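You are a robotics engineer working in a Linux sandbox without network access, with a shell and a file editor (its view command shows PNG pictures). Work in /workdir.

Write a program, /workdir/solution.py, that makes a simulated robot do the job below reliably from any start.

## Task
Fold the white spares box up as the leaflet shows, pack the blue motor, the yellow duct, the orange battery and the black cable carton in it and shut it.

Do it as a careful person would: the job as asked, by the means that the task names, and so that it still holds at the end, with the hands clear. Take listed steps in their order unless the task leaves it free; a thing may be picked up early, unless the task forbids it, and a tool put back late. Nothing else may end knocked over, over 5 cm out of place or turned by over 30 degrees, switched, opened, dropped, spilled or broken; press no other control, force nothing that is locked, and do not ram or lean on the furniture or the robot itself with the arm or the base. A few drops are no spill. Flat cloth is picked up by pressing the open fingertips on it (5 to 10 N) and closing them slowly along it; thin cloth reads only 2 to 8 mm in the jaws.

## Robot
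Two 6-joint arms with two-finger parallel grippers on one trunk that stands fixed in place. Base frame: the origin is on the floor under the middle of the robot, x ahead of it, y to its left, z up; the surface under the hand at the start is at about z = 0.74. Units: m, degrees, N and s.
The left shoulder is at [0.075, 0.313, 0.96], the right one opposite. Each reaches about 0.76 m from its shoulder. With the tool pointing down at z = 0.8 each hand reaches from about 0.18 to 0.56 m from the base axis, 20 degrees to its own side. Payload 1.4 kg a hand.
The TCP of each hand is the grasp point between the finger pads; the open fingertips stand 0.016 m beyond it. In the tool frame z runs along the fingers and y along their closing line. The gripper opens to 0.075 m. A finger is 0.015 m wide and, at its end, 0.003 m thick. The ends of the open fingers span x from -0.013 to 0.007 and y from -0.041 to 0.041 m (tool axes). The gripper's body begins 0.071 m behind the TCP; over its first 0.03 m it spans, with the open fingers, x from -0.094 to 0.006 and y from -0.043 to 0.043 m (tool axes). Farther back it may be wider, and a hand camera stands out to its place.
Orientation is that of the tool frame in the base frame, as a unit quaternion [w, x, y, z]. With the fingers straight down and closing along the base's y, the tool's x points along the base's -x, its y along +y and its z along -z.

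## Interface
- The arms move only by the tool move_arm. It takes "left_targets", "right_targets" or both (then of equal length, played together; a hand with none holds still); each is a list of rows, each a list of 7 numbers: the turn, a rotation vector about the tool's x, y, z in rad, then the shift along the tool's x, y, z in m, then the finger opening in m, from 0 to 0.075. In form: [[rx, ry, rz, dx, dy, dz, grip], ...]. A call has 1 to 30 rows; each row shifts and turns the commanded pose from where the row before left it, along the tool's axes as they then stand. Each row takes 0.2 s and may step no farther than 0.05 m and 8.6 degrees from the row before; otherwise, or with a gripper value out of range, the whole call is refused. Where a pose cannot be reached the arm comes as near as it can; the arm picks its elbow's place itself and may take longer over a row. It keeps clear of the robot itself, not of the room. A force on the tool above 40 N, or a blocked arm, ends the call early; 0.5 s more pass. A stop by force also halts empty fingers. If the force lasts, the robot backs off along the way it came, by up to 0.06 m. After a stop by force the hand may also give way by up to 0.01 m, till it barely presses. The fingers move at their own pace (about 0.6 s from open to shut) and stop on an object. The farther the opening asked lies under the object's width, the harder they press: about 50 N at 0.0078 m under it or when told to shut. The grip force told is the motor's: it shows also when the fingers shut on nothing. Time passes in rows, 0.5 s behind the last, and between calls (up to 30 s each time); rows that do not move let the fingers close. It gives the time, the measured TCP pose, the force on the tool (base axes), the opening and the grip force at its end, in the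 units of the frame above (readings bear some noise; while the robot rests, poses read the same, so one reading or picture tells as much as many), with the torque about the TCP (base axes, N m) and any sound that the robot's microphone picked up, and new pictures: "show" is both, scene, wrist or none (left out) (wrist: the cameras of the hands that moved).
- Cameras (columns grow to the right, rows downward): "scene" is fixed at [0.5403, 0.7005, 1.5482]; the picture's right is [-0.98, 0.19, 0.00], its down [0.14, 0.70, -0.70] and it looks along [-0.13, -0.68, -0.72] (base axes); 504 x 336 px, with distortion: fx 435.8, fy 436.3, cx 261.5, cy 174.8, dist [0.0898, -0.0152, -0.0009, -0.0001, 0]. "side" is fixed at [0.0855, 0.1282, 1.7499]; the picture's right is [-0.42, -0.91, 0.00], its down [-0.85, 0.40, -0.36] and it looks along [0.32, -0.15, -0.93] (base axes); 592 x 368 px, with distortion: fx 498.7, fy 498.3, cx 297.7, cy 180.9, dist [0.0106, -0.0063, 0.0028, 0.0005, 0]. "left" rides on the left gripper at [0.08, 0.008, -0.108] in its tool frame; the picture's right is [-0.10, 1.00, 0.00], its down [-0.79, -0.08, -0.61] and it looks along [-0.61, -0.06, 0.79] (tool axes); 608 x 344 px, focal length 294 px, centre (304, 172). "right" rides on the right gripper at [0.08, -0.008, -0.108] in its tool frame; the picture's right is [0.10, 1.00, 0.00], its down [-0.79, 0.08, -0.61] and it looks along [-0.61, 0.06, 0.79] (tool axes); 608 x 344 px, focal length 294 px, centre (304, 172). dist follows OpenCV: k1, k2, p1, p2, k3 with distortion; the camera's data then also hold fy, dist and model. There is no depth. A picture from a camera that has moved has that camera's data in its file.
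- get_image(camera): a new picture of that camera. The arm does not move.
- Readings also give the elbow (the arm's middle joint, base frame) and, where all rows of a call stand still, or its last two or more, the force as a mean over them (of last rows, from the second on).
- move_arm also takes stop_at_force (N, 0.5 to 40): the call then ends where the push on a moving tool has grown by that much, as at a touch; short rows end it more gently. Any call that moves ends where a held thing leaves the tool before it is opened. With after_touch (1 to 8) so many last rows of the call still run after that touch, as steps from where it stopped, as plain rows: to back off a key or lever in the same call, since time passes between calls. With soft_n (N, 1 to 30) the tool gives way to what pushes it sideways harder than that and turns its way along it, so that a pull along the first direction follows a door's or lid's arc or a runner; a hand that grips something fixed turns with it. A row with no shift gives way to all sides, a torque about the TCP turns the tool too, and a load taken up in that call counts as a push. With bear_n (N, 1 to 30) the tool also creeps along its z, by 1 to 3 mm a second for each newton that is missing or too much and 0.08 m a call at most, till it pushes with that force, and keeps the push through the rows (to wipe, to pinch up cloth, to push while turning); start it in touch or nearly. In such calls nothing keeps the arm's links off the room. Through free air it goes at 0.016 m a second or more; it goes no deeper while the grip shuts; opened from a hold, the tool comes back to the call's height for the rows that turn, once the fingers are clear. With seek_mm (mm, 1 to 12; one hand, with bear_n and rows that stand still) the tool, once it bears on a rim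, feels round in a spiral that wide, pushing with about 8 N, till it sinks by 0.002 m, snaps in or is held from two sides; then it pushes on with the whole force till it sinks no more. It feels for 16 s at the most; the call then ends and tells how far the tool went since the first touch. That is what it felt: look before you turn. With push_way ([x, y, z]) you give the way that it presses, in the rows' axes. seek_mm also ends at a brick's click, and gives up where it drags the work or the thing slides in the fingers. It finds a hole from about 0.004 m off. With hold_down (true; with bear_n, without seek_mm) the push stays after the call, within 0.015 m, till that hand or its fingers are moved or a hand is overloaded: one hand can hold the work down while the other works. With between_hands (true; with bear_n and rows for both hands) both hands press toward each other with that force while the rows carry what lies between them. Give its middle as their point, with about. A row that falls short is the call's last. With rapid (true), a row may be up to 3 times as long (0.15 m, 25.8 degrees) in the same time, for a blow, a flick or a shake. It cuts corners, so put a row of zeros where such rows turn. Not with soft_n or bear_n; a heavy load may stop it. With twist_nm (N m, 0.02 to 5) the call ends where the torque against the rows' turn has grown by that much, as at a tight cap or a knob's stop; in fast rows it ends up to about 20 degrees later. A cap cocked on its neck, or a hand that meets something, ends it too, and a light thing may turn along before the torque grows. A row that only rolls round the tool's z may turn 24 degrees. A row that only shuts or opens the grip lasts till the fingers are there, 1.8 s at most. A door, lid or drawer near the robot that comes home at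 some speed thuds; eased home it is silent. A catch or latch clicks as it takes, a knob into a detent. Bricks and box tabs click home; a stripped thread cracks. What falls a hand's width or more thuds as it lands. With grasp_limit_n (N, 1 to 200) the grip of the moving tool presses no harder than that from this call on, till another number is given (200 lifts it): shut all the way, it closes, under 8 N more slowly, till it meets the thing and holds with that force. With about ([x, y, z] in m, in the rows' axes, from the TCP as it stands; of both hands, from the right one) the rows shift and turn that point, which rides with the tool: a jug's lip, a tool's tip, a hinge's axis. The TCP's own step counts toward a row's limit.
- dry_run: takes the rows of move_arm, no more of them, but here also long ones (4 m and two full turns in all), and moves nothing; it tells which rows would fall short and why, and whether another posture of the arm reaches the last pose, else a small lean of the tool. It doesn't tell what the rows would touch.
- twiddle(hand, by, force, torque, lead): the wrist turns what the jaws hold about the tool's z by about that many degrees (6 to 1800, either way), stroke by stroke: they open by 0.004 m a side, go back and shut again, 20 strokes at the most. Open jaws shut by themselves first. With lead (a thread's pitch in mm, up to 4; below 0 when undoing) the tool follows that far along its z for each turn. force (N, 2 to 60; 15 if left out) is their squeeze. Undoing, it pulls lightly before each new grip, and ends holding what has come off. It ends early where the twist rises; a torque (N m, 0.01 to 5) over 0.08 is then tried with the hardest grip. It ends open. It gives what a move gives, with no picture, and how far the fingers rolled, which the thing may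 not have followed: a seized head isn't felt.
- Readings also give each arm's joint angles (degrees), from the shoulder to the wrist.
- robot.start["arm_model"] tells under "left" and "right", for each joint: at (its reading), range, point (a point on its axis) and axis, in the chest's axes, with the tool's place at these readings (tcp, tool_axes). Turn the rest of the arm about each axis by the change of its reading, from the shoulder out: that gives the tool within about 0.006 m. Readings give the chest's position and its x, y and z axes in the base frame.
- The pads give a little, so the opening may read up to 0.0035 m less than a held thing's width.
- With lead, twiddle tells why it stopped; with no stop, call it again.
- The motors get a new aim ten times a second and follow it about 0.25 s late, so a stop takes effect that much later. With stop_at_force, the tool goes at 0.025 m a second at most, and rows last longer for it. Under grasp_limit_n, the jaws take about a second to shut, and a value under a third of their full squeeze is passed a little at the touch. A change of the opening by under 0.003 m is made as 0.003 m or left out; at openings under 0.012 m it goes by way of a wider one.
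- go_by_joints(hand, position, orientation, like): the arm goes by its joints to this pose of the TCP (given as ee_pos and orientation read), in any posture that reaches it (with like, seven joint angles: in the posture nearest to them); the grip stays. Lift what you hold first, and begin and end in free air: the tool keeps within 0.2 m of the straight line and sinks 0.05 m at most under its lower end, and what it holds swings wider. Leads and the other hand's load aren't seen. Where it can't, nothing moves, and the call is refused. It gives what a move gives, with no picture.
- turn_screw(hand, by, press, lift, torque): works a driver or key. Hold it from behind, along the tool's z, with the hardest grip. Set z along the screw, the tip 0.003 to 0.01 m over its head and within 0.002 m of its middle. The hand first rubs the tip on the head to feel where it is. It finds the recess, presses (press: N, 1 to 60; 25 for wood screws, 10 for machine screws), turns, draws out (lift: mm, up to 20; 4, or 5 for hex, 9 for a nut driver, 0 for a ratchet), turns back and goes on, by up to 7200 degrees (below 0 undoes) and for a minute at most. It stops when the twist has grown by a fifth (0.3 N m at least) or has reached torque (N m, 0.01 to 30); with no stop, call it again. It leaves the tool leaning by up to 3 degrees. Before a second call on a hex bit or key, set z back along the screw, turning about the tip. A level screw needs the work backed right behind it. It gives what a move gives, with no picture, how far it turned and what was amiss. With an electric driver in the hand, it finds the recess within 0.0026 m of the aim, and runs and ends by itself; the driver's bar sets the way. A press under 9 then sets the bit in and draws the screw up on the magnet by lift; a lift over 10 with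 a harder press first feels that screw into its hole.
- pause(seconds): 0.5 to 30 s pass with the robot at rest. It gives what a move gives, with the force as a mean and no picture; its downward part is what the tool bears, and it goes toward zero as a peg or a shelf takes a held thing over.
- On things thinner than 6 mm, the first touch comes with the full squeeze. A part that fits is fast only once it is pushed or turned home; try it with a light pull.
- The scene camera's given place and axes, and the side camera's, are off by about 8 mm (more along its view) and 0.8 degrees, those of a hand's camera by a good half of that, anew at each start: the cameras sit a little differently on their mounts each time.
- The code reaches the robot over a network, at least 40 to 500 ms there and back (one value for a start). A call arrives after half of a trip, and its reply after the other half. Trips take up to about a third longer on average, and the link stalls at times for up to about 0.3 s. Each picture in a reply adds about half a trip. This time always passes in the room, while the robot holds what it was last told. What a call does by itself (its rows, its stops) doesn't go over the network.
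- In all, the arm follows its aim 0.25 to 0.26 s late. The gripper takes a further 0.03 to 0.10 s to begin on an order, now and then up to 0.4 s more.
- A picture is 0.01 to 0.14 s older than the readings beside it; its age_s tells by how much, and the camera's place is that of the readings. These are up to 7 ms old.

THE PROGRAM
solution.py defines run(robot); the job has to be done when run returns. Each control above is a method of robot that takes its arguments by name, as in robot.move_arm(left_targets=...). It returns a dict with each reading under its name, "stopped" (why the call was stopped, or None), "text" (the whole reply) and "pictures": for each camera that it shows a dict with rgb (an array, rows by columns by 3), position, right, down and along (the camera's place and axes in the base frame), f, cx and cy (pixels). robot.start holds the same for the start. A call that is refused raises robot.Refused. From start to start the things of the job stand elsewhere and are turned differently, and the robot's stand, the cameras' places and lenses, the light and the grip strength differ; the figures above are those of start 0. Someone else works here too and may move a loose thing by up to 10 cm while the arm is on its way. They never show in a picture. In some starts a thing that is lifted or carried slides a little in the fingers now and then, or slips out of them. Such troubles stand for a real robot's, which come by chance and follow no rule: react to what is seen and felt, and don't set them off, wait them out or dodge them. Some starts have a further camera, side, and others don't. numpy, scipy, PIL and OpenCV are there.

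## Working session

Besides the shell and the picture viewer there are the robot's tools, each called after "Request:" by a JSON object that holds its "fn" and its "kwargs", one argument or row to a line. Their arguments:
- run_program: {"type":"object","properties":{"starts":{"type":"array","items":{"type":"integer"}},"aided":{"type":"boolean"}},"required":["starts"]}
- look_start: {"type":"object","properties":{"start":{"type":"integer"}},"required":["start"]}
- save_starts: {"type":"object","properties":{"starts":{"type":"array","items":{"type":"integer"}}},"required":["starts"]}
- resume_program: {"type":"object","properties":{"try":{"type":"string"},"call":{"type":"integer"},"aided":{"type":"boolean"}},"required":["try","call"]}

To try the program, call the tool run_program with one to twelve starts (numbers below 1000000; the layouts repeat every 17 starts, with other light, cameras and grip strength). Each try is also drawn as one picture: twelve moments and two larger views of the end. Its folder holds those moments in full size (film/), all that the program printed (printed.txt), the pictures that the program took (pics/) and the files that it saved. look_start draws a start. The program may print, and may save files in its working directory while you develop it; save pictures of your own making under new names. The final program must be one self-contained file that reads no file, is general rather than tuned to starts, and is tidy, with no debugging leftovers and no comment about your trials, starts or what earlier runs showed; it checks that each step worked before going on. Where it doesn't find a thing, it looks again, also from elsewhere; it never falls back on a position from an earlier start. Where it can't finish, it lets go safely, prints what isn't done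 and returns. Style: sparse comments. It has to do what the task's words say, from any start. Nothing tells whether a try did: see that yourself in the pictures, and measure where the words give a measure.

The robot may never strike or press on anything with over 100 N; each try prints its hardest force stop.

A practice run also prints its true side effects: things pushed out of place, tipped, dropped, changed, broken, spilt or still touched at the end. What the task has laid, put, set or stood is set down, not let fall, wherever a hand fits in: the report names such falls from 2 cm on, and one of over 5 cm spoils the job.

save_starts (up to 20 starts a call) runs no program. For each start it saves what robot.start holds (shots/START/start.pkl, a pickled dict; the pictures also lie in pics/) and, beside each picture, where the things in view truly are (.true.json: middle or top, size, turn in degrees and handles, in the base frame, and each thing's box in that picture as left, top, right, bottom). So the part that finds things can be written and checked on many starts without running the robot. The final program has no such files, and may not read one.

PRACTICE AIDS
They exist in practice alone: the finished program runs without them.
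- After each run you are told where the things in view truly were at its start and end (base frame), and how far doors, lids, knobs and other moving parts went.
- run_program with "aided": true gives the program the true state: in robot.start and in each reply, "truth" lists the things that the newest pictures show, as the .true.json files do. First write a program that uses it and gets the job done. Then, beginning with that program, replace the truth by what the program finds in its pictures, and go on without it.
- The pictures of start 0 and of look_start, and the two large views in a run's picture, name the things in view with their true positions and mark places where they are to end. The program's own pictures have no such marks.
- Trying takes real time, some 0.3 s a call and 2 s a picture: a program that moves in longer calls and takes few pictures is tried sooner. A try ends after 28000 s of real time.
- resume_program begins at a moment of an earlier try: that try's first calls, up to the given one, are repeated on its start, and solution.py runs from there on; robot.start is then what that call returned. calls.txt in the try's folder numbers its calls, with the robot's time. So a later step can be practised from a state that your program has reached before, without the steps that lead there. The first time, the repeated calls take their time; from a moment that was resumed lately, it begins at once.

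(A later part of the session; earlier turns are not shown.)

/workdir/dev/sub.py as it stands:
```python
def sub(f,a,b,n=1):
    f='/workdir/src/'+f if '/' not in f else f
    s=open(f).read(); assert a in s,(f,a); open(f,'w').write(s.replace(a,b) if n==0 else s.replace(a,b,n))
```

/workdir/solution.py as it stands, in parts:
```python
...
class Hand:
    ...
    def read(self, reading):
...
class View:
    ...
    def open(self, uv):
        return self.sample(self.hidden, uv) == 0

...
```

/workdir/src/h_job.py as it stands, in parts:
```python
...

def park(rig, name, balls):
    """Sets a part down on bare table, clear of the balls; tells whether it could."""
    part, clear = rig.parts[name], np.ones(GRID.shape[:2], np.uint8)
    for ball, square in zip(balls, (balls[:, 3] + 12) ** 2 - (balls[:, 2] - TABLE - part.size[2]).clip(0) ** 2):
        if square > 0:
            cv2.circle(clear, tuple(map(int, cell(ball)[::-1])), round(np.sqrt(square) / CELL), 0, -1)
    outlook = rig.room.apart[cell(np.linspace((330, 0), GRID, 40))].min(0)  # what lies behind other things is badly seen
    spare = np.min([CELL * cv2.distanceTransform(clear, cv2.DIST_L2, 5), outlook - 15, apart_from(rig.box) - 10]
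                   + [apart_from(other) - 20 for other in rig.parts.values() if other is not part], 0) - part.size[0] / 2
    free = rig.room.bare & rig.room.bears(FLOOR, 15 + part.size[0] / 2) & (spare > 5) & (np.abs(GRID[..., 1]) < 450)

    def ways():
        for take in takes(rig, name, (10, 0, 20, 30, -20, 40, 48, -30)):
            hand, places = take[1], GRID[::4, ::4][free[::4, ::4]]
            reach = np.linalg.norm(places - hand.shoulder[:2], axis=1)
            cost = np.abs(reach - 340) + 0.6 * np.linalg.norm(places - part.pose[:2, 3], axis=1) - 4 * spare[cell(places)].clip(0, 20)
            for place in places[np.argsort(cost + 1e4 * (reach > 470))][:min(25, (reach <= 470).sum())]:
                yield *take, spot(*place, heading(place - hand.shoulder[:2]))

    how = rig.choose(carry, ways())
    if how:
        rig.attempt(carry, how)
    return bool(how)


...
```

```bash
cd /workdir; cat runs/087_start102/log.txt | cut -c1-130 | awk '$1>1083 || $1==">>"' | sed 's/ 74[12]\]/]/' | awk '{k=$5 $6 $7 $8 $9; if (k!=p || $2 !~ /^\[/) print; p=k}' | head -110; grep -h "time\|>> Tr\|Not done\|parked.* [45][0-9][0-9]\. .*\]" /tmp/fakeA.txt /tmp/fakeB.txt | cut -c1-150
```

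```text
gauge [-8.   0.1  0.3] [363.1 -26.1   5.3] [371. -28.   5.] {'left side': 91.6, 'left back ear': 90.1, 'right back ear': 87.4, 'fr
== 1047.7 stage 14 shut the lid | cpu 2
      1083.3 [371, -30,] 5.0 0 BW=52.1 LID=57.0 RW=89.5 FL=-24.7 [ 0.4 -0.4 -0.7] [-0.2  0.2 -0.1]
  1084.6 look [363.8 -29.4   4.5] share 0.64 off [ 0.5 -1.4 -0.8] LF 90/nan? RF 90/nan? RB 85/89? BW 52/52 LID 56/57 FL -24/-25
  1084.6 fold the flap 0.53
      1097.0 [371, -30,] 5.0 0 BW=52.1 LID=57.0 RW=89.5 FL=-24.7 [ 1.7 -0.3 -1.1] [ 0.2  0.1 -3.4]
      1099.6 [371, -30,] 5.0 0 BW=52.1 LID=57.0 FL=-24.7 [ 1.6 -0.3 -1. ] [ 0.2  0.2 -3.4]
      1105.0 [371, -32,] 5.0 0 BW=51.7 LID=56.7 FL=-24.7 [ 1.5 -0.3 -0.9] [-0.1 -0.1 -1.3]
      1108.5 [371, -32,] 5.0 0 BW=51.7 LID=56.7 FL=-24.7 [-1.6  0.1  3.2] [ -0.    0.  -11.5]
      1110.9 [371, -32,] 5.0 0 BW=50.7 LID=56.1 RW=89.5 FL=-24.7 [ 2.4 -0.7 -3.2] [ -0.    0.  -11.5]
      1112.0 [371, -32,] 5.0 0 BW=50.1 LID=56.5 RW=89.5 FL=-22.2 [ 2.2 -0.6 -3. ] [ -0.    0.  -11.5]
      1115.6 [371, -32,] 5.0 0 BW=13.8 LID=33.1 RW=89.5 FL=94.7 [-1.3  0.5  3.2] [ -0.    0.  -11.5]
      1119.4 [371, -32,] 5.0 0 BW=13.7 LID=33.2 RW=89.5 FL=94.9 [-1.3  0.5  3.2] [ -0.    0.  -11.5]
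      1123.0 [371, -32,] 5.0 0 BW=23.8 LID=40.5 FL=40.9 [-2.8 -0.4  4.4] [ -0.    0.  -11.5]
      1124.8 [371, -32,] 5.0 0 RB=87.7 LID=40.6 FL=40.8 [-2.6 -0.4  4.1] [ 0.1 -0.6  3.9]
      1127.5 [368, -19,] 4.0 0 RB=87.6 BW=24.8 LID=42.4 RW=89.5 FL=37.3 [-0.5  0.8  3.3] [ 0.5  0.6 -0.2]
  1128.7 look [360.1 -17.2   4.1] share 0.65 off [ 0.  -0.1 -0.2] LF 90/nan? RF 90/nan? BW 26/25 LID 41/42 LW 90/90 RW 121/90 FL 3
  1128.7 shut the lid 0.69
      1137.0 [368, -19,] 4.0 0 LID=42.4 RW=89.5 FL=37.3 [0.5 0.9 1.9] [ 0.1  1.3 -0.8]
      1140.8 [368, -19,] 4.0 0 RB=87.6 BW=25.1 LID=42.7 RW=89.5 FL=37.3 [-0.4 -2.2 -1.1] [ 0.6  2.1 -2. ]
      1144.0 [370, -25,] 4.0 0 RB=89.2 BW=83.7 LID=73.0 RW=89.4 FL=37.3 [-0.2 -0.4 -2.8] [-0.2  2.7 -0.4]
  1144.0 over 24.2
      1146.0 [370, -25,] 4.0 0 RB=89.3 BW=83.8 LID=73.2 RW=89.4 FL=37.3 [ 0.3 -0.3 -0.6] [-0.1 -1.   1.7]
  1146.0 behind 23.1 [-1.9 11.4 22.2]
      1147.0 [370, -25,] 4.0 0 RB=89.3 BW=84.1 LID=74.3 RW=89.4 FL=37.3 [-0.1 -2.3 -3.6] [-0.2 -0.  -1.1]
  1147.0 tuck 0 ajar 23.4 27 [-2.   7.8 28.1] fence 20.5 54.0 55
      1148.0 [370, -25,] 4.0 0 RB=89.3 BW=84.1 LID=74.3 RW=89.4 FL=37.3 [-0.1 -2.3 -3.7] [-0.2 -0.3 -0.2]
  1148.0 tuck 0 ajar 23.4 27.0 [-2.   7.6 28. ] fence 16.5 52.0 55.0
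      1149.0 [370, -25,] 4.0 0 RB=89.3 BW=84.0 LID=74.3 RW=89.4 FL=37.9 [-0.1 -2.3 -3.7] [-0.2  0.1 -0.7]
  1149.0 tuck 0 ajar 23.4 27.0 [-2.   7.5 28.1] fence 14.4 51.4 55.0
      1149.9 [370, -25,] 4.0 0 RB=89.3 BW=83.9 LID=73.6 RW=89.4 FL=43.2 [ 0.4 -3.7 -4.5] [-0.1  1.8 -1.3]
  1149.9 tuck 1 ajar 24.3 27.0 [-1.9  7.4 29.2] fence 13.9 50.5 55.0
      1151.0 [370, -25,] 4.0 0 RB=89.3 BW=83.8 LID=73.4 RW=89.4 FL=48.2 [ 0.6 -4.8 -5.1] [-0.7  3.1 -0.4]
  1151.0 tuck 2 ajar 24.4 27.0 [-2.   7.8 29.2] fence 13.4 48.2 55.0
      1152.4 [369, -26,] 4.0 0 RB=89.3 BW=85.5 LID=67.8 RW=89.4 FL=73.8 [ 1.2 -7.7 -7.9] [-1.1  6.7  0.6]
  1152.4 tuck 5 ajar 27.2 27.0 [-2.9  6.9 31.3] fence 6.2 45.2 58.0
      1153.7 [370, -45,] 3.0 0 RB=89.0 BW=78.1 LID=64.2 RW=89.4 FL=128.3 [ 1.6 -8.2 -9.6] [-1.5  3.2  6.7]
  1153.7 tuck 7 ajar 30.1 27.0 [-3.4  0.1 35.3] fence -15.3 52.6 63.1
      1155.2 [370, -46,] 3.0 0 RB=89.1 BW=79.6 LID=66.2 RW=89.4 FL=133.3 [  1.6  -7.7 -24.4] [-0.9  2.9  4.9]
      1157.4 [369, -35,] 3.0 0 RB=89.4 BW=87.2 LID=96.3 RW=89.1 FL=88.9 [ -0.1  -1.2 -14.3] [-0.3 -0.4  3.3]
  1157.4 in -3.3
      1159.2 [368, -35,] 3.0 0 RB=89.4 BW=87.2 LID=96.3 RW=89.1 FL=88.5 [ -0.    0.2 -17.3] [-0.4 -1.2  2.3]
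  1160.3 home -3.4
      1162.6 [368, -35,] 3.0 0 RB=89.4 BW=87.1 LID=95.8 RW=89.1 FL=83.7 [0.3 0.6 1.3] [-0.5 -1.2  2.4]
      1167.3 [368, -35,] 3.0 0 RB=89.4 BW=87.1 LID=95.8 FL=83.7 [ 0.  -0.3 -0.2] [-0.3  0.2  0.4]
  1168.6 look [361.7 -34.9   2.8] share 0.67 off [ 1.4 -1.9 -0.4] LF 90/nan? RF 90/nan? LB 85/89 BW 82/87 LID 125/96 RW 121/89? FL
      1180.4 [368, -35,] 3.0 0 [-0.7 -0.1  3.3] [-0.7  0.2  2.8]
>> The box is folded, packed and shut.
6 time 687 calls 340 cpu 24 {'parks': 2, 'moves': 8}
10 time 697 calls 347 cpu 36 {'parks': 2, 'moves': 9}
  35.6 parked yellow duct [368.  436.   23.8]
  52.5 parked black cable carton [ 400. -252.    8.]
2 time 699 calls 351 cpu 26 {'parks': 3, 'moves': 8}
  34.4 parked yellow duct [320.  420.   24.8]
  52.7 parked black cable carton [ 400.  -364.   -10.7]
4 time 701 calls 350 cpu 31 {'parks': 3, 'moves': 8}
14 time 679 calls 342 cpu 23 {'parks': 3, 'moves': 7}
0 time 664 calls 326 cpu 27 {'moves': 9}
  33.6 parked orange battery [ 480.  -268.     4.4]
1 time 714 calls 359 cpu 30 {'parks': 3, 'moves': 9}
  34.8 parked black cable carton [ 512. -220.   10.]
3 time 680 calls 339 cpu 26 {'parks': 2, 'moves': 8}
  48.3 parked orange battery [ 400. -252.    8.]
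  65.0 parked black cable carton [ 480.  -188.    14.9]
5 time 722 calls 370 cpu 43 {'parks': 4, 'moves': 9}
8 time 665 calls 328 cpu 24 {'parks': 1, 'moves': 8}
9 time 729 calls 363 cpu 44 {'parks': 2, 'moves': 11}
11 time 668 calls 331 cpu 31 {'parks': 2, 'moves': 7}
  50.9 parked orange battery [ 432.  -316.    -2.5]
12 time 697 calls 350 cpu 28 {'parks': 3, 'moves': 8}
  35.6 parked orange battery [ 400. -252.    8.]
  51.7 parked black cable carton [ 512.  -236.     8.1]
13 time 682 calls 343 cpu 25 {'parks': 3, 'moves': 7}
15 time 734 calls 364 cpu 36 {'parks': 2, 'moves': 11}
16 time 679 calls 336 cpu 51 {'parks': 1, 'moves': 9}
```

```bash
cd /workdir; python3 - <<'E'
exec(open('/workdir/dev/sub.py').read())
f='e_room.py' if 'def park' in open('/workdir/src/e_room.py').read() else 'h_job.py'
sub(f, "  # what lies behind other things is badly seen", "  # the table is badly seen behind things and far out")
E
cp -r src bak/src_0615; python3 release.py; cp solution.py bak/release_0615.py; diff bak/release_0300.py solution.py; for d in runs/083_start*; do echo $d $(stat -c %y $d/pics/000_scene.png | cut -c12-19) $(ls -t $d/pics/* | head -1 | xargs stat -c %y | cut -c12-19) $(stat -c %y $d/film.png | cut -c12-19); done
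```

```text
undefined set()
2149 lines; longest 156
1765c1765
<         wall, lid = (np.interp(angle, [start, 70], [box.angles[name], end]) for name, end in zip(TOP, (33, -2)))
---
>         wall, lid = (np.interp(angle, [start, 70], [box.angles[name], end]) for name, end in zip(TOP, pulled))
1770c1770,1772
<     start = box.angles['flap']
---
>     again = box.angles['lid'] > 25  # a lid that has been shut once is not pulled straight
>     start, pulled = box.angles['flap'], (28, 12) if again else (33, -2)
>     most = 143 - sum(pulled)
1778,1779c1780,1783
<     rig.move({hand: [way(a, 0, moment('flap', a)) for a in (0, 20, 40, 60, 80, 100, 112) if a > start + 5]}, 100)
<     rig.move({hand: [way(a, 0, 4 * (a - 56)) for a in (94, 76, 58)] + [way(58, 40), way(58, 40, 0, 50)]}, 100)
---
>     rig.move({hand: [way(a, 0, moment('flap', a)) for a in (*range(0, most - 9, 20), most) if a > start + 5]}, 100)
>     if again:
>         rig.pause(3)
>     rig.move({hand: [way(a, 0, 4 * (a - 56)) for a in np.linspace(most, 58, 4)[1:]] + [way(58, 40), way(58, 40, 0, 50)]}, 100)
1805a1810,1813
>     def on_wall(wall, off, push=0):
>         panel = back @ turn(X, wall)
>         return fingers(back, 50, at(panel, (0, 34, -1.5)) + off * back[:3, 1], 0, push * panel[:3, 2])
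> 
1830a1839,1845
>     if angle > 25:  # pushed itself, a lid that is already bent would jam its wings on the ears
>         rise = [on_wall(wall, 22), *(on_wall(a, 0, 2) for a in np.linspace(wall, 90, 4)[1:]),
>                 *(on_lid(90, angle, *row) for row in ((0, 6, 50, 1, 0, 1), (12, 19, 50, 1.5, 2), (35, 42, 42, 2.5, 2)))]
>     else:
>         rise = [on_lid(wall, angle, out, 0, 40, off=15),
>                 *(on_lid(wall + (90 - wall) * t, angle + (over - angle) * t, out + (min(out, 72) - out) * t, 60 * t * t, 40, 1.5 * t)
>                   for t in (0.35, 0.7, 1))]
1833c1848
<     rig.move({hand: [entry, on_lid(wall, angle, out, 0, 40, off=15)], guide: [fence(16, 28, 25), fence(3, 28, 25)]}, 120)
---
>     rig.move({hand: [entry, rise[0]], guide: [fence(16, 28, 25), fence(3, 28, 25)]}, 120)
1835,1836c1850
<     rig.move({hand: [on_lid(wall + (90 - wall) * t, angle + (over - angle) * t, out + (min(out, 72) - out) * t, 60 * t * t, 40, 1.5 * t)
<                      for t in (0.35, 0.7, 1)] + [on_lid(90, max(over + 4, 48), 58, 75, min(30, 74 - over), 3.5), astride(28, 3, 0, 15)]}, 90)
---
>     rig.move({hand: rise[1:] + [on_lid(90, max(over + 4, 48), 58, 75, min(30, 74 - over), 3.5), astride(28, 3, 0, 15)]}, 90)
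1982c1996,1997
<     spare = np.min([CELL * cv2.distanceTransform(clear, cv2.DIST_L2, 5), rig.room.apart - 15, apart_from(rig.box) - 10]
---
>     outlook = rig.room.apart[cell(np.linspace((330, 0), GRID, 40))].min(0)  # the table is badly seen behind things and far out
>     spare = np.min([CELL * cv2.distanceTransform(clear, cv2.DIST_L2, 5), outlook - 15, apart_from(rig.box) - 10]
1984c1999
<     free = rig.room.bare & rig.room.bears(FLOOR, 15 + part.size[0] / 2) & (spare > 5)
---
>     free = rig.room.bare & rig.room.bears(FLOOR, 15 + part.size[0] / 2) & (spare > 5) & (np.abs(GRID[..., 1]) < 450)
2116a2132
>             flat_flap = step is JOB[-1] and rig.box.angles['flap'] < 24 and not (tucked(rig.box, 16) or isinstance(trouble, Cramped))
2118d2133
<             flat_flap = step is JOB[-1] and rig.box.angles['flap'] < 22 and not tucked(rig.box, 16)
runs/083_start102 00:00:00 00:00:00 00:00:00
runs/083_start103 00:00:00 00:00:00 00:00:00
runs/083_start104 00:00:00 00:00:00 00:00:00
runs/083_start105 00:00:00 00:00:00 00:00:00
runs/083_start106 00:00:00 00:00:00 00:00:00
runs/083_start107 00:00:00 00:00:00 00:00:00
runs/083_start108 00:00:00 00:00:00 00:00:00
runs/083_start109 00:00:00 00:00:00 00:00:00
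runs/083_start110 00:00:00 00:00:00 00:00:00
runs/083_start111 00:00:00 00:00:00 00:00:00
runs/083_start112 00:00:00 00:00:00 00:00:00
runs/083_start113 00:00:00 00:00:00 00:00:00
```

Request:
{"fn": "run_program", "kwargs": {
  "starts": [114,115,116,117,118,119,121,123,125,126]
}}

```text
start 114: the program ran to its end; ended at 1212 s after 834 calls; force stops 2, the hardest at 40 N; side effects: none; picture: runs/088_start114/film.png
truly, at the start (base frame, m): white spares box middle [0.355, -0.009, 0.741], turned -116.0 degrees; blue motor middle [0.295, 0.239, 0.754], turned -1.0 degrees; white spares box inside top [0.357, -0.01, 0.743], turned -116.0 degrees; yellow duct middle [0.56, 0.128, 0.753], turned 32.0 degrees; orange battery middle [0.317, -0.175, 0.75], turned 159.0 degrees; black cable carton middle [0.337, -0.254, 0.749], turned 131.0 degrees; white spares box right side middle [0.302, -0.119, 0.741], turned to 0.0 degrees (shut 90.0, open 0.0); white spares box right back ear middle [0.374, -0.153, 0.741], turned to 0.0 degrees (shut 90.0, open 0.0); white spares box right front ear middle [0.229, -0.084, 0.741], turned to -0.0 degrees (shut 90.0, open 0.0); white spares box left front ear middle [0.334, 0.136, 0.741], turned to -0.0 degrees (shut 90.0, open 0.0); white spares box back wall middle [0.427, -0.043, 0.741], turned to -0.0 degrees (shut 90.0, open 0.0); white spares box right lid wing middle [0.448, -0.177, 0.741], turned to 0.0 degrees (shut 90.0, open 0.0); white spares box front wall middle [0.283, 0.025, 0.741], turned to -0.0 degrees (shut 90.0, open 0.0); white spares box wall top middle [0.261, 0.036, 0.741], turned to -0.0 degrees (shut 90.0, open 0.0); white spares box left side middle [0.408, 0.101, 0.741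], turned to 0.0 degrees (shut 90.0, open 0.0); white spares box inner wall middle [0.24, 0.046, 0.741], turned to 0.0 degrees (shut 90.0, open 0.0)
truly, at the end (base frame, m): white spares box inside top [0.363, -0.029, 0.743], turned 5.0 degrees; desk fan motor middle [0.31, 0.57, 0.778], turned -90.0 degrees; spinner nut middle [0.315, 0.405, 0.749], turned -90.0 degrees; front guard middle [0.465, 0.445, 0.767], turned -90.0 degrees; propeller middle [0.477, 0.615, 0.752], turned -75.0 degrees; desk fan base middle [0.395, 0.785, 0.769], turned -90.0 degrees
truly, parts that move: white spares box right side turns from 90 (shut) to 0 (open) degrees: 0 at the start, -0.1 to 159.8 on the way, 90.9 at the end; white spares box right back ear turns from 90 (shut) to 0 (open) degrees: 0 at the start, -76 to 167.4 on the way, 89.4 at the end; white spares box right front ear turns from 90 (shut) to 0 (open) degrees: -0 at the start, -76 to 154 on the way, 89.5 at the end; white spares box left front ear turns from 90 (shut) to 0 (open) degrees: -0 at the start, -75.6 to 157.7 on the way, 89.5 at the end; white spares box back wall turns from 90 (shut) to 0 (open) degrees: -0 at the start, -1.5 to 90.9 on the way, 87 at the end; white spares box right lid wing turns from 90 (shut) to 0 (open) degrees: 0 at the start, 0 to 157 on the way, 89.9 at the end; white spares box front wall turns from 90 (shut) to 0 (open) degrees: -0 at the start, -0.1 to 90.8 on the way, 89.3 at the end; white spares box wall top turns from 90 (shut) to 0 (open) degrees: -0 at the start, -0.4 to 98.8 on the way, 82.1 at the end
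The box is folded, packed and shut.

start 115: the program ran to its end; ended at 1138 s after 816 calls; force stops 0; side effects: none; picture: runs/088_start115/film.png
truly, at the start (base frame, m): white spares box middle [0.365, 0.034, 0.741], turned -98.0 degrees; blue motor middle [0.445, 0.357, 0.754], turned -2.0 degrees; white spares box inside top [0.367, 0.034, 0.743], turned -98.0 degrees; yellow duct middle [0.388, 0.245, 0.753], turned -75.0 degrees; orange battery middle [0.396, -0.182, 0.75], turned -99.0 degrees; black cable carton middle [0.605, -0.148, 0.749], turned 174.0 degrees; white spares box left side middle [0.383, 0.155, 0.741], turned to 0.0 degrees (shut 90.0, open 0.0); white spares box left front ear middle [0.302, 0.166, 0.741], turned to -0.0 degrees (shut 90.0, open 0.0); white spares box left back ear middle [0.461, 0.143, 0.741], turned to 0.0 degrees (shut 90.0, open 0.0); white spares box front wall middle [0.286, 0.045, 0.741], turned to -0.0 degrees (shut 90.0, open 0.0); white spares box wall top middle [0.263, 0.049, 0.741], turned to -0.0 degrees (shut 90.0, open 0.0); white spares box inner wall middle [0.239, 0.052, 0.741], turned to -0.0 degrees (shut 90.0, open 0.0); white spares box back wall middle [0.444, 0.022, 0.741], turned to -0.0 degrees (shut 90.0, open 0.0); white spares box left lid wing middle [0.536, 0.122, 0.741], turned to 0.0 degrees (shut 90.0, open 0.0); white spares box lid middle [0.518, 0.011, 0.741], turned to -0.0 degrees (shut 90.0, open 0.0); white spares box right side middle [0.347, -0.087, 0.741], turned to 0.0 degrees (shut 90.0, open 0.0)
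truly, at the end (base frame, m): white spares box inside top [0.372, -0.035, 0.743], turned 15.0 degrees; spinner nut middle [0.365, 0.455, 0.749], turned -90.0 degrees; guard ring nut middle [0.36, 0.535, 0.746], turned -90.0 degrees; desk fan motor middle [0.36, 0.62, 0.778], turned -90.0 degrees; front guard middle [0.515, 0.495, 0.767], turned -90.0 degrees; propeller middle [0.527, 0.665, 0.752], turned -75.0 degrees
truly, parts that move: white spares box left side turns from 90 (shut) to 0 (open) degrees: 0 at the start, -0.1 to 160.1 on the way, 91.4 at the end; white spares box left front ear turns from 90 (shut) to 0 (open) degrees: -0 at the start, -76.9 to 158.2 on the way, 89.5 at the end; white spares box left back ear turns from 90 (shut) to 0 (open) degrees: 0 at the start, -76.8 to 163.4 on the way, 89.4 at the end; white spares box front wall turns from 90 (shut) to 0 (open) degrees: -0 at the start, -0.1 to 90.8 on the way, 89.3 at the end; white spares box wall top turns from 90 (shut) to 0 (open) degrees: -0 at the start, -0 to 98.7 on the way, 82.5 at the end; white spares box inner wall turns from 90 (shut) to 0 (open) degrees: -0 at the start, -0 to 109.1 on the way, 96.4 at the end; white spares box back wall turns from 90 (shut) to 0 (open) degrees: -0 at the start, -0.4 to 90.8 on the way, 87.1 at the end; white spares box left lid wing turns from 90 (shut) to 0 (open) degrees: 0 at the start, 0 to 157.3 on the way, 90.4 at the end
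Trying to make room: the orange battery has moved.
The box is folded, packed and shut.

start 116: the program ran to its end; ended at 994 s after 773 calls; force stops 0; side effects: none; picture: runs/088_start116/film.png
truly, at the start (base frame, m): white spares box middle [0.359, -0.051, 0.741], turned -95.0 degrees; blue motor middle [0.519, 0.168, 0.754], turned 50.0 degrees; white spares box inside top [0.361, -0.051, 0.743], turned -95.0 degrees; yellow duct middle [0.458, 0.278, 0.753], turned -168.0 degrees; orange battery middle [0.441, -0.258, 0.75], turned 21.0 degrees; black cable carton middle [0.346, -0.259, 0.749], turned -139.0 degrees; white spares box right side middle [0.348, -0.173, 0.741], turned to 0.0 degrees (shut 90.0, open 0.0); white spares box left front ear middle [0.289, 0.078, 0.741], turned to -0.0 degrees (shut 90.0, open 0.0); white spares box left side middle [0.371, 0.071, 0.741], turned to 0.0 degrees (shut 90.0, open 0.0); white spares box right back ear middle [0.426, -0.18, 0.741], turned to 0.0 degrees (shut 90.0, open 0.0); white spares box right front ear middle [0.267, -0.165, 0.741], turned to -0.0 degrees (shut 90.0, open 0.0); white spares box left back ear middle [0.449, 0.063, 0.741], turned to 0.0 degrees (shut 90.0, open 0.0); white spares box front wall middle [0.28, -0.044, 0.741], turned to -0.0 degrees (shut 90.0, open 0.0); white spares box wall top middle [0.256, -0.041, 0.741], turned to -0.0 degrees (shut 90.0, open 0.0); white spares box right lid wing middle [0.505, -0.177, 0.741], turned to 0.0 degrees (shut 90.0, open 0.0); white spares box back wall middle [0.439, -0.059, 0.741], turned to -0.0 degrees (shut 90.0, open 0.0)
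truly, at the end (base frame, m): white spares box inside top [0.357, -0.033, 0.743], turned 5.0 degrees; guard ring nut middle [0.31, 0.485, 0.746], turned -90.0 degrees; spinner nut middle [0.315, 0.405, 0.749], turned -90.0 degrees; front guard middle [0.465, 0.445, 0.767], turned -90.0 degrees; propeller middle [0.477, 0.615, 0.752], turned -75.0 degrees; desk fan base middle [0.395, 0.785, 0.769], turned -90.0 degrees; white spares box wall top middle [0.363, -0.091, 0.783], turned to 85.8 degrees (shut 90.0, open 0.0)
truly, parts that move: white spares box right side turns from 90 (shut) to 0 (open) degrees: 0 at the start, -0.1 to 159.9 on the way, 91.7 at the end; white spares box left front ear turns from 90 (shut) to 0 (open) degrees: -0 at the start, -76.1 to 158.2 on the way, 89.5 at the end; white spares box left side turns from 90 (shut) to 0 (open) degrees: 0 at the start, -0.1 to 159.8 on the way, 91.7 at the end; white spares box right back ear turns from 90 (shut) to 0 (open) degrees: 0 at the start, -76.3 to 168.2 on the way, 89.5 at the end; white spares box right front ear turns from 90 (shut) to 0 (open) degrees: -0 at the start, -76.3 to 158.1 on the way, 89.5 at the end; white spares box left back ear turns from 90 (shut) to 0 (open) degrees: 0 at the start, -76.1 to 165.6 on the way, 89.4 at the end; white spares box front wall turns from 90 (shut) to 0 (open) degrees: -0 at the start, -0.1 to 90.8 on the way, 89.3 at the end; white spares box wall top turns from 90 (shut) to 0 (open) degrees: -0 at the start, -0.2 to 99.1 on the way, 85.8 at the end
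The box is folded, packed and shut.

start 117: the program ran to its end; ended at 1495 s after 998 calls; force stops 1, the hardest at 40 N; side effects: none; picture: runs/088_start117/film.png
truly, at the start (base frame, m): white spares box middle [0.467, -0.028, 0.741], turned -1.0 degrees; blue motor middle [0.296, 0.02, 0.754], turned -57.0 degrees; white spares box inside top [0.467, -0.026, 0.743], turned -1.0 degrees; yellow duct middle [0.303, 0.237, 0.753], turned -42.0 degrees; orange battery middle [0.42, -0.284, 0.75], turned 102.0 degrees; black cable carton middle [0.599, -0.272, 0.749], turned 42.0 degrees; white spares box left lid wing middle [0.358, 0.131, 0.741], turned to 0.0 degrees (shut 90.0, open 0.0); white spares box left back ear middle [0.346, 0.054, 0.741], turned to 0.0 degrees (shut 90.0, open 0.0); white spares box lid middle [0.47, 0.127, 0.741], turned to -0.0 degrees (shut 90.0, open 0.0); white spares box left side middle [0.344, -0.025, 0.741], turned to 0.0 degrees (shut 90.0, open 0.0); white spares box back wall middle [0.468, 0.052, 0.741], turned to -0.0 degrees (shut 90.0, open 0.0); white spares box lid flap middle [0.471, 0.197, 0.741], turned to 0.0 degrees (shut 90.0, open 0.0); white spares box left front ear middle [0.343, -0.107, 0.741], turned to -0.0 degrees (shut 90.0, open 0.0); white spares box right lid wing middle [0.582, 0.127, 0.741], turned to 0.0 degrees (shut 90.0, open 0.0); white spares box front wall middle [0.465, -0.107, 0.741], turned to -0.0 degrees (shut 90.0, open 0.0); white spares box right back ear middle [0.59, 0.049, 0.741], turned to 0.0 degrees (shut 90.0, open 0.0)
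truly, at the end (base frame, m): white spares box middle [0.38, -0.073, 0.741], turned 3.0 degrees; white spares box inside top [0.38, -0.071, 0.743], turned 3.0 degrees; spinner nut middle [0.365, 0.455, 0.749], turned -90.0 degrees; guard ring nut middle [0.36, 0.535, 0.746], turned -90.0 degrees; desk fan motor middle [0.36, 0.62, 0.778], turned -90.0 degrees; front guard middle [0.515, 0.495, 0.767], turned -90.0 degrees; propeller middle [0.527, 0.665, 0.752], turned -75.0 degrees; white spares box wall top middle [0.382, -0.129, 0.783], turned to 82.3 degrees (shut 90.0, open 0.0); white spares box front wall middle [0.383, -0.132, 0.762], turned to 89.3 degrees (shut 90.0, open 0.0); white spares box inner wall middle [0.382, -0.125, 0.763], turned to 96.6 degrees (shut 90.0, open 0.0); white spares box lid flap middle [0.382, -0.12, 0.762], turned to 84.3 degrees (shut 90.0, open 0.0)
truly, parts that move: white spares box left lid wing turns from 90 (shut) to 0 (open) degrees: 0 at the start, 0 to 157.4 on the way, 88.1 at the end; white spares box left back ear turns from 90 (shut) to 0 (open) degrees: 0 at the start, -72.9 to 158.2 on the way, 88.8 at the end; white spares box lid turns from 90 (shut) to 0 (open) degrees: -0 at the start, -0.5 to 96.4 on the way, 95.2 at the end; white spares box left side turns from 90 (shut) to 0 (open) degrees: 0 at the start, -0.1 to 159.1 on the way, 90.7 at the end; white spares box back wall turns from 90 (shut) to 0 (open) degrees: -0 at the start, -0.3 to 90.7 on the way, 87 at the end; white spares box lid flap turns from 90 (shut) to 0 (open) degrees: 0 at the start, -14.4 to 144.7 on the way, 84.3 at the end; white spares box left front ear turns from 90 (shut) to 0 (open) degrees: -0 at the start, -72.9 to 169.4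 on the way, 89.5 at the end; white spares box right lid wing turns from 90 (shut) to 0 (open) degrees: 0 at the start, 0 to 157 on the way, 89 at the end
Trying to pack the orange battery: the orange battery has moved.
The box is folded, packed and shut.

start 118: the program ran to its end; ended at 1299 s after 872 calls; force stops 1, the hardest at 40 N; side effects: none; picture: runs/088_start118/film.png
truly, at the start (base frame, m): white spares box middle [0.336, 0.039, 0.741], turned -4.0 degrees; blue motor middle [0.304, 0.344, 0.754], turned 138.0 degrees; white spares box inside top [0.337, 0.04, 0.743], turned -4.0 degrees; yellow duct middle [0.62, 0.385, 0.753], turned -30.0 degrees; orange battery middle [0.288, -0.182, 0.75], turned 2.0 degrees; black cable carton middle [0.415, -0.197, 0.749], turned 71.0 degrees; white spares box lid middle [0.348, 0.192, 0.741], turned to -0.0 degrees (shut 90.0, open 0.0); white spares box wall top middle [0.329, -0.065, 0.741], turned to -0.0 degrees (shut 90.0, open 0.0); white spares box front wall middle [0.33, -0.041, 0.741], turned to -0.0 degrees (shut 90.0, open 0.0); white spares box inner wall middle [0.327, -0.088, 0.741], turned to 0.0 degrees (shut 90.0, open 0.0); white spares box lid flap middle [0.354, 0.262, 0.741], turned to 0.0 degrees (shut 90.0, open 0.0); white spares box left front ear middle [0.209, -0.033, 0.741], turned to -0.0 degrees (shut 90.0, open 0.0); white spares box back wall middle [0.343, 0.118, 0.741], turned to -0.0 degrees (shut 90.0, open 0.0); white spares box left lid wing middle [0.237, 0.203, 0.741], turned to 0.0 degrees (shut 90.0, open 0.0); white spares box left side middle [0.215, 0.048, 0.741], turned to 0.0 degrees (shut 90.0, open 0.0); white spares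 box right lid wing middle [0.46, 0.186, 0.741], turned to 0.0 degrees (shut 90.0, open 0.0)
truly, at the end (base frame, m): spinner nut middle [0.315, 0.505, 0.749], turned -90.0 degrees; guard ring nut middle [0.31, 0.585, 0.746], turned -90.0 degrees; desk fan motor middle [0.31, 0.67, 0.778], turned -90.0 degrees; front guard middle [0.465, 0.545, 0.767], turned -90.0 degrees; propeller middle [0.477, 0.715, 0.752], turned -75.0 degrees
truly, parts that move: white spares box lid turns from 90 (shut) to 0 (open) degrees: -0 at the start, -0.2 to 94.5 on the way, 93 at the end; white spares box wall top turns from 90 (shut) to 0 (open) degrees: -0 at the start, -0.5 to 98.2 on the way, 83.4 at the end; white spares box front wall turns from 90 (shut) to 0 (open) degrees: -0 at the start, -0.1 to 91 on the way, 89.3 at the end; white spares box inner wall turns from 90 (shut) to 0 (open) degrees: 0 at the start, -0.3 to 109.8 on the way, 95.6 at the end; white spares box lid flap turns from 90 (shut) to 0 (open) degrees: 0 at the start, -13.7 to 131.6 on the way, 86.3 at the end; white spares box left front ear turns from 90 (shut) to 0 (open) degrees: -0 at the start, -75.8 to 167.8 on the way, 89.5 at the end; white spares box back wall turns from 90 (shut) to 0 (open) degrees: -0 at the start, -0.3 to 90.7 on the way, 86.9 at the end; white spares box left lid wing turns from 90 (shut) to 0 (open) degrees: 0 at the start, 0 to 158.2 on the way, 91.2 at the end
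Trying to raise the sides: the left side still lies flat.
The box is folded, packed and shut.

start 119: the program ran to its end; ended at 1199 s after 780 calls; force stops 1, the hardest at 40 N; side effects: none; picture: runs/088_start119/film.png
truly, at the start (base frame, m): white spares box middle [0.442, 0.069, 0.741], turned 101.0 degrees; blue motor middle [0.34, 0.307, 0.754], turned -18.0 degrees; white spares box inside top [0.44, 0.069, 0.743], turned 101.0 degrees; yellow duct middle [0.546, 0.265, 0.753], turned 122.0 degrees; orange battery middle [0.26, -0.199, 0.75], turned -120.0 degrees; black cable carton middle [0.348, -0.211, 0.749], turned -78.0 degrees; white spares box left lid wing middle [0.309, -0.071, 0.741], turned to 0.0 degrees (shut 90.0, open 0.0); white spares box left back ear middle [0.387, -0.066, 0.741], turned to 0.0 degrees (shut 90.0, open 0.0); white spares box left side middle [0.465, -0.051, 0.741], turned to 0.0 degrees (shut 90.0, open 0.0); white spares box lid middle [0.29, 0.04, 0.741], turned to -0.0 degrees (shut 90.0, open 0.0); white spares box right lid wing middle [0.266, 0.149, 0.741], turned to 0.0 degrees (shut 90.0, open 0.0); white spares box back wall middle [0.363, 0.054, 0.741], turned to -0.0 degrees (shut 90.0, open 0.0); white spares box right back ear middle [0.341, 0.174, 0.741], turned to 0.0 degrees (shut 90.0, open 0.0); white spares box lid flap middle [0.221, 0.026, 0.741], turned to 0.0 degrees (shut 90.0, open 0.0); white spares box right side middle [0.418, 0.189, 0.741], turned to 0.0 degrees (shut 90.0, open 0.0); white spares box left front ear middle [0.545, -0.035, 0.741], turned to -0.0 degrees (shut 90.0, open 0.0)
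truly, at the end (base frame, m): white spares box inside top [0.37, -0.038, 0.743], turned 4.0 degrees; desk fan motor middle [0.31, 0.67, 0.778], turned -90.0 degrees; front guard middle [0.465, 0.545, 0.767], turned -90.0 degrees; propeller middle [0.477, 0.715, 0.752], turned -75.0 degrees; white spares box wall top middle [0.374, -0.096, 0.783], turned to 87.0 degrees (shut 90.0, open 0.0); white spares box front wall middle [0.375, -0.099, 0.762], turned to 89.3 degrees (shut 90.0, open 0.0)
truly, parts that move: white spares box left lid wing turns from 90 (shut) to 0 (open) degrees: 0 at the start, 0 to 156.5 on the way, 90 at the end; white spares box left back ear turns from 90 (shut) to 0 (open) degrees: 0 at the start, -74.9 to 158.3 on the way, 89.4 at the end; white spares box left side turns from 90 (shut) to 0 (open) degrees: 0 at the start, -0.1 to 159.6 on the way, 91.6 at the end; white spares box lid turns from 90 (shut) to 0 (open) degrees: -0 at the start, -0.1 to 96.4 on the way, 96.1 at the end; white spares box right lid wing turns from 90 (shut) to 0 (open) degrees: 0 at the start, 0 to 155.8 on the way, 89.1 at the end; white spares box back wall turns from 90 (shut) to 0 (open) degrees: -0 at the start, -0.4 to 90.7 on the way, 87.1 at the end; white spares box right back ear turns from 90 (shut) to 0 (open) degrees: 0 at the start, -75.9 to 152.7 on the way, 89.4 at the end; white spares box lid flap turns from 90 (shut) to 0 (open) degrees: 0 at the start, -13 to 131 on the way, 83.3 at the end
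The box is folded, packed and shut.

start 121: the program ran to its end; ended at 1119 s after 796 calls; force stops 1, the hardest at 40 N; side effects: none; picture: runs/088_start121/film.png
truly, at the start (base frame, m): white spares box middle [0.521, 0.013, 0.741], turned 91.0 degrees; blue motor middle [0.681, 0.214, 0.754], turned 172.0 degrees; white spares box inside top [0.519, 0.013, 0.743], turned 91.0 degrees; yellow duct middle [0.485, 0.271, 0.753], turned 12.0 degrees; orange battery middle [0.494, -0.32, 0.75], turned -27.0 degrees; black cable carton middle [0.416, -0.216, 0.749], turned 39.0 degrees; white spares box right lid wing middle [0.362, 0.122, 0.741], turned to 0.0 degrees (shut 90.0, open 0.0); white spares box lid flap middle [0.296, 0.009, 0.741], turned to -0.0 degrees (shut 90.0, open 0.0); white spares box lid middle [0.366, 0.01, 0.741], turned to -0.0 degrees (shut 90.0, open 0.0); white spares box right back ear middle [0.439, 0.134, 0.741], turned to 0.0 degrees (shut 90.0, open 0.0); white spares box back wall middle [0.441, 0.012, 0.741], turned to -0.0 degrees (shut 90.0, open 0.0); white spares box left lid wing middle [0.366, -0.101, 0.741], turned to 0.0 degrees (shut 90.0, open 0.0); white spares box right side middle [0.518, 0.135, 0.741], turned to 0.0 degrees (shut 90.0, open 0.0); white spares box left back ear middle [0.444, -0.11, 0.741], turned to 0.0 degrees (shut 90.0, open 0.0); white spares box left side middle [0.523, -0.109, 0.741], turned to 0.0 degrees (shut 90.0, open 0.0); spinner nut middle [0.465, 0.355, 0.749], turned -90.0 degrees
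truly, at the end (base frame, m): white spares box inside top [0.383, -0.031, 0.743], turned 14.0 degrees; desk fan motor middle [0.46, 0.52, 0.778], turned -90.0 degrees; guard ring nut middle [0.46, 0.435, 0.746], turned -90.0 degrees; spinner nut middle [0.465, 0.355, 0.749], turned -90.0 degrees; front guard middle [0.615, 0.395, 0.767], turned -90.0 degrees
truly, parts that move: white spares box right lid wing turns from 90 (shut) to 0 (open) degrees: 0 at the start, -0.4 to 157 on the way, 90 at the end; white spares box lid flap turns from 90 (shut) to 0 (open) degrees: -0 at the start, -11.9 to 132.6 on the way, 84 at the end; white spares box lid turns from 90 (shut) to 0 (open) degrees: -0 at the start, -0.8 to 96.3 on the way, 95.4 at the end; white spares box right back ear turns from 90 (shut) to 0 (open) degrees: 0 at the start, -74 to 157.6 on the way, 89.3 at the end; white spares box back wall turns from 90 (shut) to 0 (open) degrees: -0 at the start, -0.6 to 90.7 on the way, 87.1 at the end; white spares box left lid wing turns from 90 (shut) to 0 (open) degrees: 0 at the start, 0 to 157.6 on the way, 90.4 at the end; white spares box right side turns from 90 (shut) to 0 (open) degrees: 0 at the start, -0.1 to 159.4 on the way, 89.9 at the end; white spares box left back ear turns from 90 (shut) to 0 (open) degrees: 0 at the start, -74.6 to 158.3 on the way, 89.3 at the end
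The box is folded, packed and shut.

start 123: the program ran to its end; ended at 1041 s after 880 calls; force stops 0; side effects: none; picture: runs/088_start123/film.png
truly, at the start (base frame, m): white spares box middle [0.444, -0.065, 0.741], turned -107.0 degrees; blue motor middle [0.565, 0.163, 0.754], turned 112.0 degrees; white spares box inside top [0.445, -0.065, 0.743], turned -107.0 degrees; yellow duct middle [0.453, 0.17, 0.753], turned -113.0 degrees; orange battery middle [0.469, -0.282, 0.75], turned 101.0 degrees; black cable carton middle [0.638, -0.285, 0.749], turned -123.0 degrees; guard ring nut middle [0.41, 0.435, 0.746], turned -90.0 degrees; desk fan motor middle [0.41, 0.52, 0.778], turned -90.0 degrees; spinner nut middle [0.415, 0.355, 0.749], turned -90.0 degrees; front guard middle [0.565, 0.395, 0.767], turned -90.0 degrees; propeller middle [0.577, 0.565, 0.752], turned -75.0 degrees; white spares box right front ear middle [0.33, -0.157, 0.741], turned to -0.0 degrees (shut 90.0, open 0.0); white spares box right side middle [0.408, -0.181, 0.741], turned to 0.0 degrees (shut 90.0, open 0.0); desk fan base middle [0.495, 0.735, 0.769], turned -90.0 degrees; white spares box right back ear middle [0.483, -0.204, 0.741], turned to 0.0 degrees (shut 90.0, open 0.0)
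truly, at the end (base frame, m): white spares box inside top [0.362, -0.036, 0.743], turned 4.0 degrees; desk fan motor middle [0.41, 0.52, 0.778], turned -90.0 degrees; guard ring nut middle [0.41, 0.435, 0.746], turned -90.0 degrees; spinner nut middle [0.415, 0.355, 0.749], turned -90.0 degrees; front guard middle [0.565, 0.395, 0.767], turned -90.0 degrees; propeller middle [0.577, 0.565, 0.752], turned -75.0 degrees; desk fan base middle [0.495, 0.735, 0.769], turned -90.0 degrees; white spares box wall top middle [0.366, -0.093, 0.783], turned to 85.0 degrees (shut 90.0, open 0.0)
truly, parts that move: white spares box right front ear turns from 90 (shut) to 0 (open) degrees: -0 at the start, -77.4 to 158.5 on the way, 89.5 at the end; white spares box right side turns from 90 (shut) to 0 (open) degrees: 0 at the start, -0.1 to 160.3 on the way, 90.8 at the end; white spares box right back ear turns from 90 (shut) to 0 (open) degrees: 0 at the start, -77.4 to 166.2 on the way, 93.1 at the end; white spares box left front ear turns from 90 (shut) to 0 (open) degrees: -0 at the start, -77.4 to 158 on the way, 89.5 at the end; white spares box wall top turns from 90 (shut) to 0 (open) degrees: -0 at the start, -1 to 98.7 on the way, 85 at the end; white spares box inner wall turns from 90 (shut) to 0 (open) degrees: 0 at the start, 0 to 109.6 on the way, 94 at the end; white spares box front wall turns from 90 (shut) to 0 (open) degrees: -0 at the start, -5.6 to 90.8 on the way, 89.3 at the end; white spares box left side turns from 90 (shut) to 0 (open) degrees: 0 at the start, -0.1 to 160.2 on the way, 91.7 at the end
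The box is folded, packed and shut.

start 125: the program ran to its end; ended at 946 s after 781 calls; force stops 0; side effects: none; picture: runs/088_start125/film.png
truly, at the start (base frame, m): white spares box middle [0.371, -0.07, 0.741], turned -108.0 degrees; blue motor middle [0.477, 0.234, 0.754], turned -65.0 degrees; white spares box inside top [0.373, -0.071, 0.743], turned -108.0 degrees; yellow duct middle [0.441, 0.118, 0.753], turned -11.0 degrees; orange battery middle [0.321, -0.312, 0.75], turned -59.0 degrees; black cable carton middle [0.488, -0.353, 0.749], turned -95.0 degrees; guard ring nut middle [0.36, 0.435, 0.746], turned -90.0 degrees; desk fan motor middle [0.36, 0.52, 0.778], turned -90.0 degrees; spinner nut middle [0.365, 0.355, 0.749], turned -90.0 degrees; white spares box right front ear middle [0.256, -0.16, 0.741], turned to -0.0 degrees (shut 90.0, open 0.0); white spares box right side middle [0.333, -0.186, 0.741], turned to 0.0 degrees (shut 90.0, open 0.0); white spares box front wall middle [0.296, -0.045, 0.741], turned to -0.0 degrees (shut 90.0, open 0.0); white spares box right back ear middle [0.408, -0.211, 0.741], turned to 0.0 degrees (shut 90.0, open 0.0); white spares box wall top middle [0.273, -0.037, 0.741], turned to -0.0 degrees (shut 90.0, open 0.0); white spares box inner wall middle [0.251, -0.03, 0.741], turned to -0.0 degrees (shut 90.0, open 0.0); front guard middle [0.515, 0.395, 0.767], turned -90.0 degrees
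truly, at the end (base frame, m): white spares box inside top [0.372, -0.04, 0.743], turned 15.0 degrees; spinner nut middle [0.365, 0.355, 0.749], turned -90.0 degrees; front guard middle [0.515, 0.395, 0.767], turned -90.0 degrees; propeller middle [0.527, 0.565, 0.752], turned -75.0 degrees; desk fan base middle [0.445, 0.735, 0.769], turned -90.0 degrees
truly, parts that move: white spares box right front ear turns from 90 (shut) to 0 (open) degrees: -0 at the start, -77.6 to 158.1 on the way, 89.5 at the end; white spares box right side turns from 90 (shut) to 0 (open) degrees: 0 at the start, -0.1 to 160.3 on the way, 90.6 at the end; white spares box front wall turns from 90 (shut) to 0 (open) degrees: -0 at the start, -0 to 90.8 on the way, 89.3 at the end; white spares box right back ear turns from 90 (shut) to 0 (open) degrees: 0 at the start, -77.6 to 165.1 on the way, 89.3 at the end; white spares box wall top turns from 90 (shut) to 0 (open) degrees: -0 at the start, -0 to 98.7 on the way, 83.7 at the end; white spares box inner wall turns from 90 (shut) to 0 (open) degrees: -0 at the start, -0 to 109.9 on the way, 95.2 at the end; white spares box right lid wing turns from 90 (shut) to 0 (open) degrees: 0 at the start, 0 to 157.2 on the way, 89.6 at the end; white spares box left side turns from 90 (shut) to 0 (open) degrees: 0 at the start, -0.1 to 160.1 on the way, 91.6 at the end
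Trying to make room: the blue motor has moved.
The box is folded, packed and shut.

start 126: the program ran to its end; ended at 1932 s after 1218 calls; force stops 2, the hardest at 40 N; side effects: none; picture: runs/088_start126/film.png
truly, at the start (base frame, m): white spares box middle [0.41, 0.022, 0.741], turned 159.0 degrees; blue motor middle [0.324, 0.259, 0.754], turned -72.0 degrees; white spares box inside top [0.41, 0.021, 0.743], turned 159.0 degrees; yellow duct middle [0.596, 0.156, 0.753], turned -93.0 degrees; orange battery middle [0.651, -0.354, 0.75], turned 143.0 degrees; black cable carton middle [0.437, -0.332, 0.749], turned -13.0 degrees; white spares box right front ear middle [0.326, 0.142, 0.741], turned to -0.0 degrees (shut 90.0, open 0.0); white spares box right side middle [0.296, 0.066, 0.741], turned to 0.0 degrees (shut 90.0, open 0.0); white spares box lid middle [0.355, -0.122, 0.741], turned to -0.0 degrees (shut 90.0, open 0.0); white spares box lid flap middle [0.33, -0.187, 0.741], turned to 0.0 degrees (shut 90.0, open 0.0); white spares box front wall middle [0.439, 0.097, 0.741], turned to -0.0 degrees (shut 90.0, open 0.0); white spares box wall top middle [0.447, 0.119, 0.741], turned to -0.0 degrees (shut 90.0, open 0.0); white spares box right lid wing middle [0.25, -0.084, 0.741], turned to 0.0 degrees (shut 90.0, open 0.0); white spares box inner wall middle [0.456, 0.141, 0.741], turned to 0.0 degrees (shut 90.0, open 0.0); white spares box right back ear middle [0.268, -0.008, 0.741], turned to 0.0 degrees (shut 90.0, open 0.0); white spares box back wall middle [0.382, -0.052, 0.741], turned to -0.0 degrees (shut 90.0, open 0.0)
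truly, at the end (base frame, m): white spares box middle [0.338, -0.079, 0.741], turned 2.0 degrees; blue motor middle [0.268, -0.067, 0.757], turned -95.0 degrees; white spares box inside top [0.338, -0.077, 0.743], turned 2.0 degrees; yellow duct middle [0.397, -0.08, 0.756], turned -27.0 degrees; orange battery middle [0.31, -0.07, 0.753], turned -89.0 degrees; black cable carton middle [0.352, -0.073, 0.752], turned 90.0 degrees; spinner nut middle [0.365, 0.355, 0.749], turned -90.0 degrees; front guard middle [0.515, 0.395, 0.767], turned -90.0 degrees; propeller middle [0.527, 0.565, 0.752], turned -75.0 degrees; desk fan base middle [0.445, 0.735, 0.769], turned -90.0 degrees; white spares box wall top middle [0.341, -0.135, 0.783], turned to 84.6 degrees (shut 90.0, open 0.0); white spares box front wall middle [0.341, -0.138, 0.762], turned to 89.3 degrees (shut 90.0, open 0.0); white spares box inner wall middle [0.34, -0.131, 0.763], turned to 94.3 degrees (shut 90.0, open 0.0); white spares box left side middle [0.237, -0.083, 0.762], turned to 90.1 degrees (shut 90.0, open 0.0)
truly, parts that move: white spares box right front ear turns from 90 (shut) to 0 (open) degrees: -0 at the start, -72.5 to 166.1 on the way, 89.5 at the end; white spares box right side turns from 90 (shut) to 0 (open) degrees: 0 at the start, -0.1 to 158.8 on the way, 91.4 at the end; white spares box lid turns from 90 (shut) to 0 (open) degrees: -0 at the start, -0.1 to 96.6 on the way, 58.3 at the end; white spares box lid flap turns from 90 (shut) to 0 (open) degrees: 0 at the start, -14.4 to 154.9 on the way, 84.2 at the end; white spares box front wall turns from 90 (shut) to 0 (open) degrees: -0 at the start, -0.1 to 90.9 on the way, 89.3 at the end; white spares box wall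 top turns from 90 (shut) to 0 (open) degrees: -0 at the start, -0 to 98.1 on the way, 84.6 at the end; white spares box right lid wing turns from 90 (shut) to 0 (open) degrees: 0 at the start, 0 to 156.9 on the way, 89.1 at the end; white spares box inner wall turns from 90 (shut) to 0 (open) degrees: 0 at the start, 0 to 110.2 on the way, 94.3 at the end
Trying to shut the lid: the box is not where it was.
Not done: shut the lid.
```

```bash
cd /workdir && cmp solution.py bak/release_0615.py && echo same && wc -l solution.py && ls runs | grep ^088 && ls runs/088_start116 && ls runs/088_start116/film
```

```text
same
2149 solution.py
088_start114
088_start115
088_start116
088_start117
088_start118
088_start119
088_start121
088_start123
088_start125
088_start126
calls.txt
film
film.png
pics
printed.txt
solution.py
00_0s.png
01_125s.png
02_238s.png
03_403s.png
04_516s.png
05_618s.png
06_698s.png
07_763s.png
08_822s.png
09_870s.png
10_921s.png
11_994s.png
```

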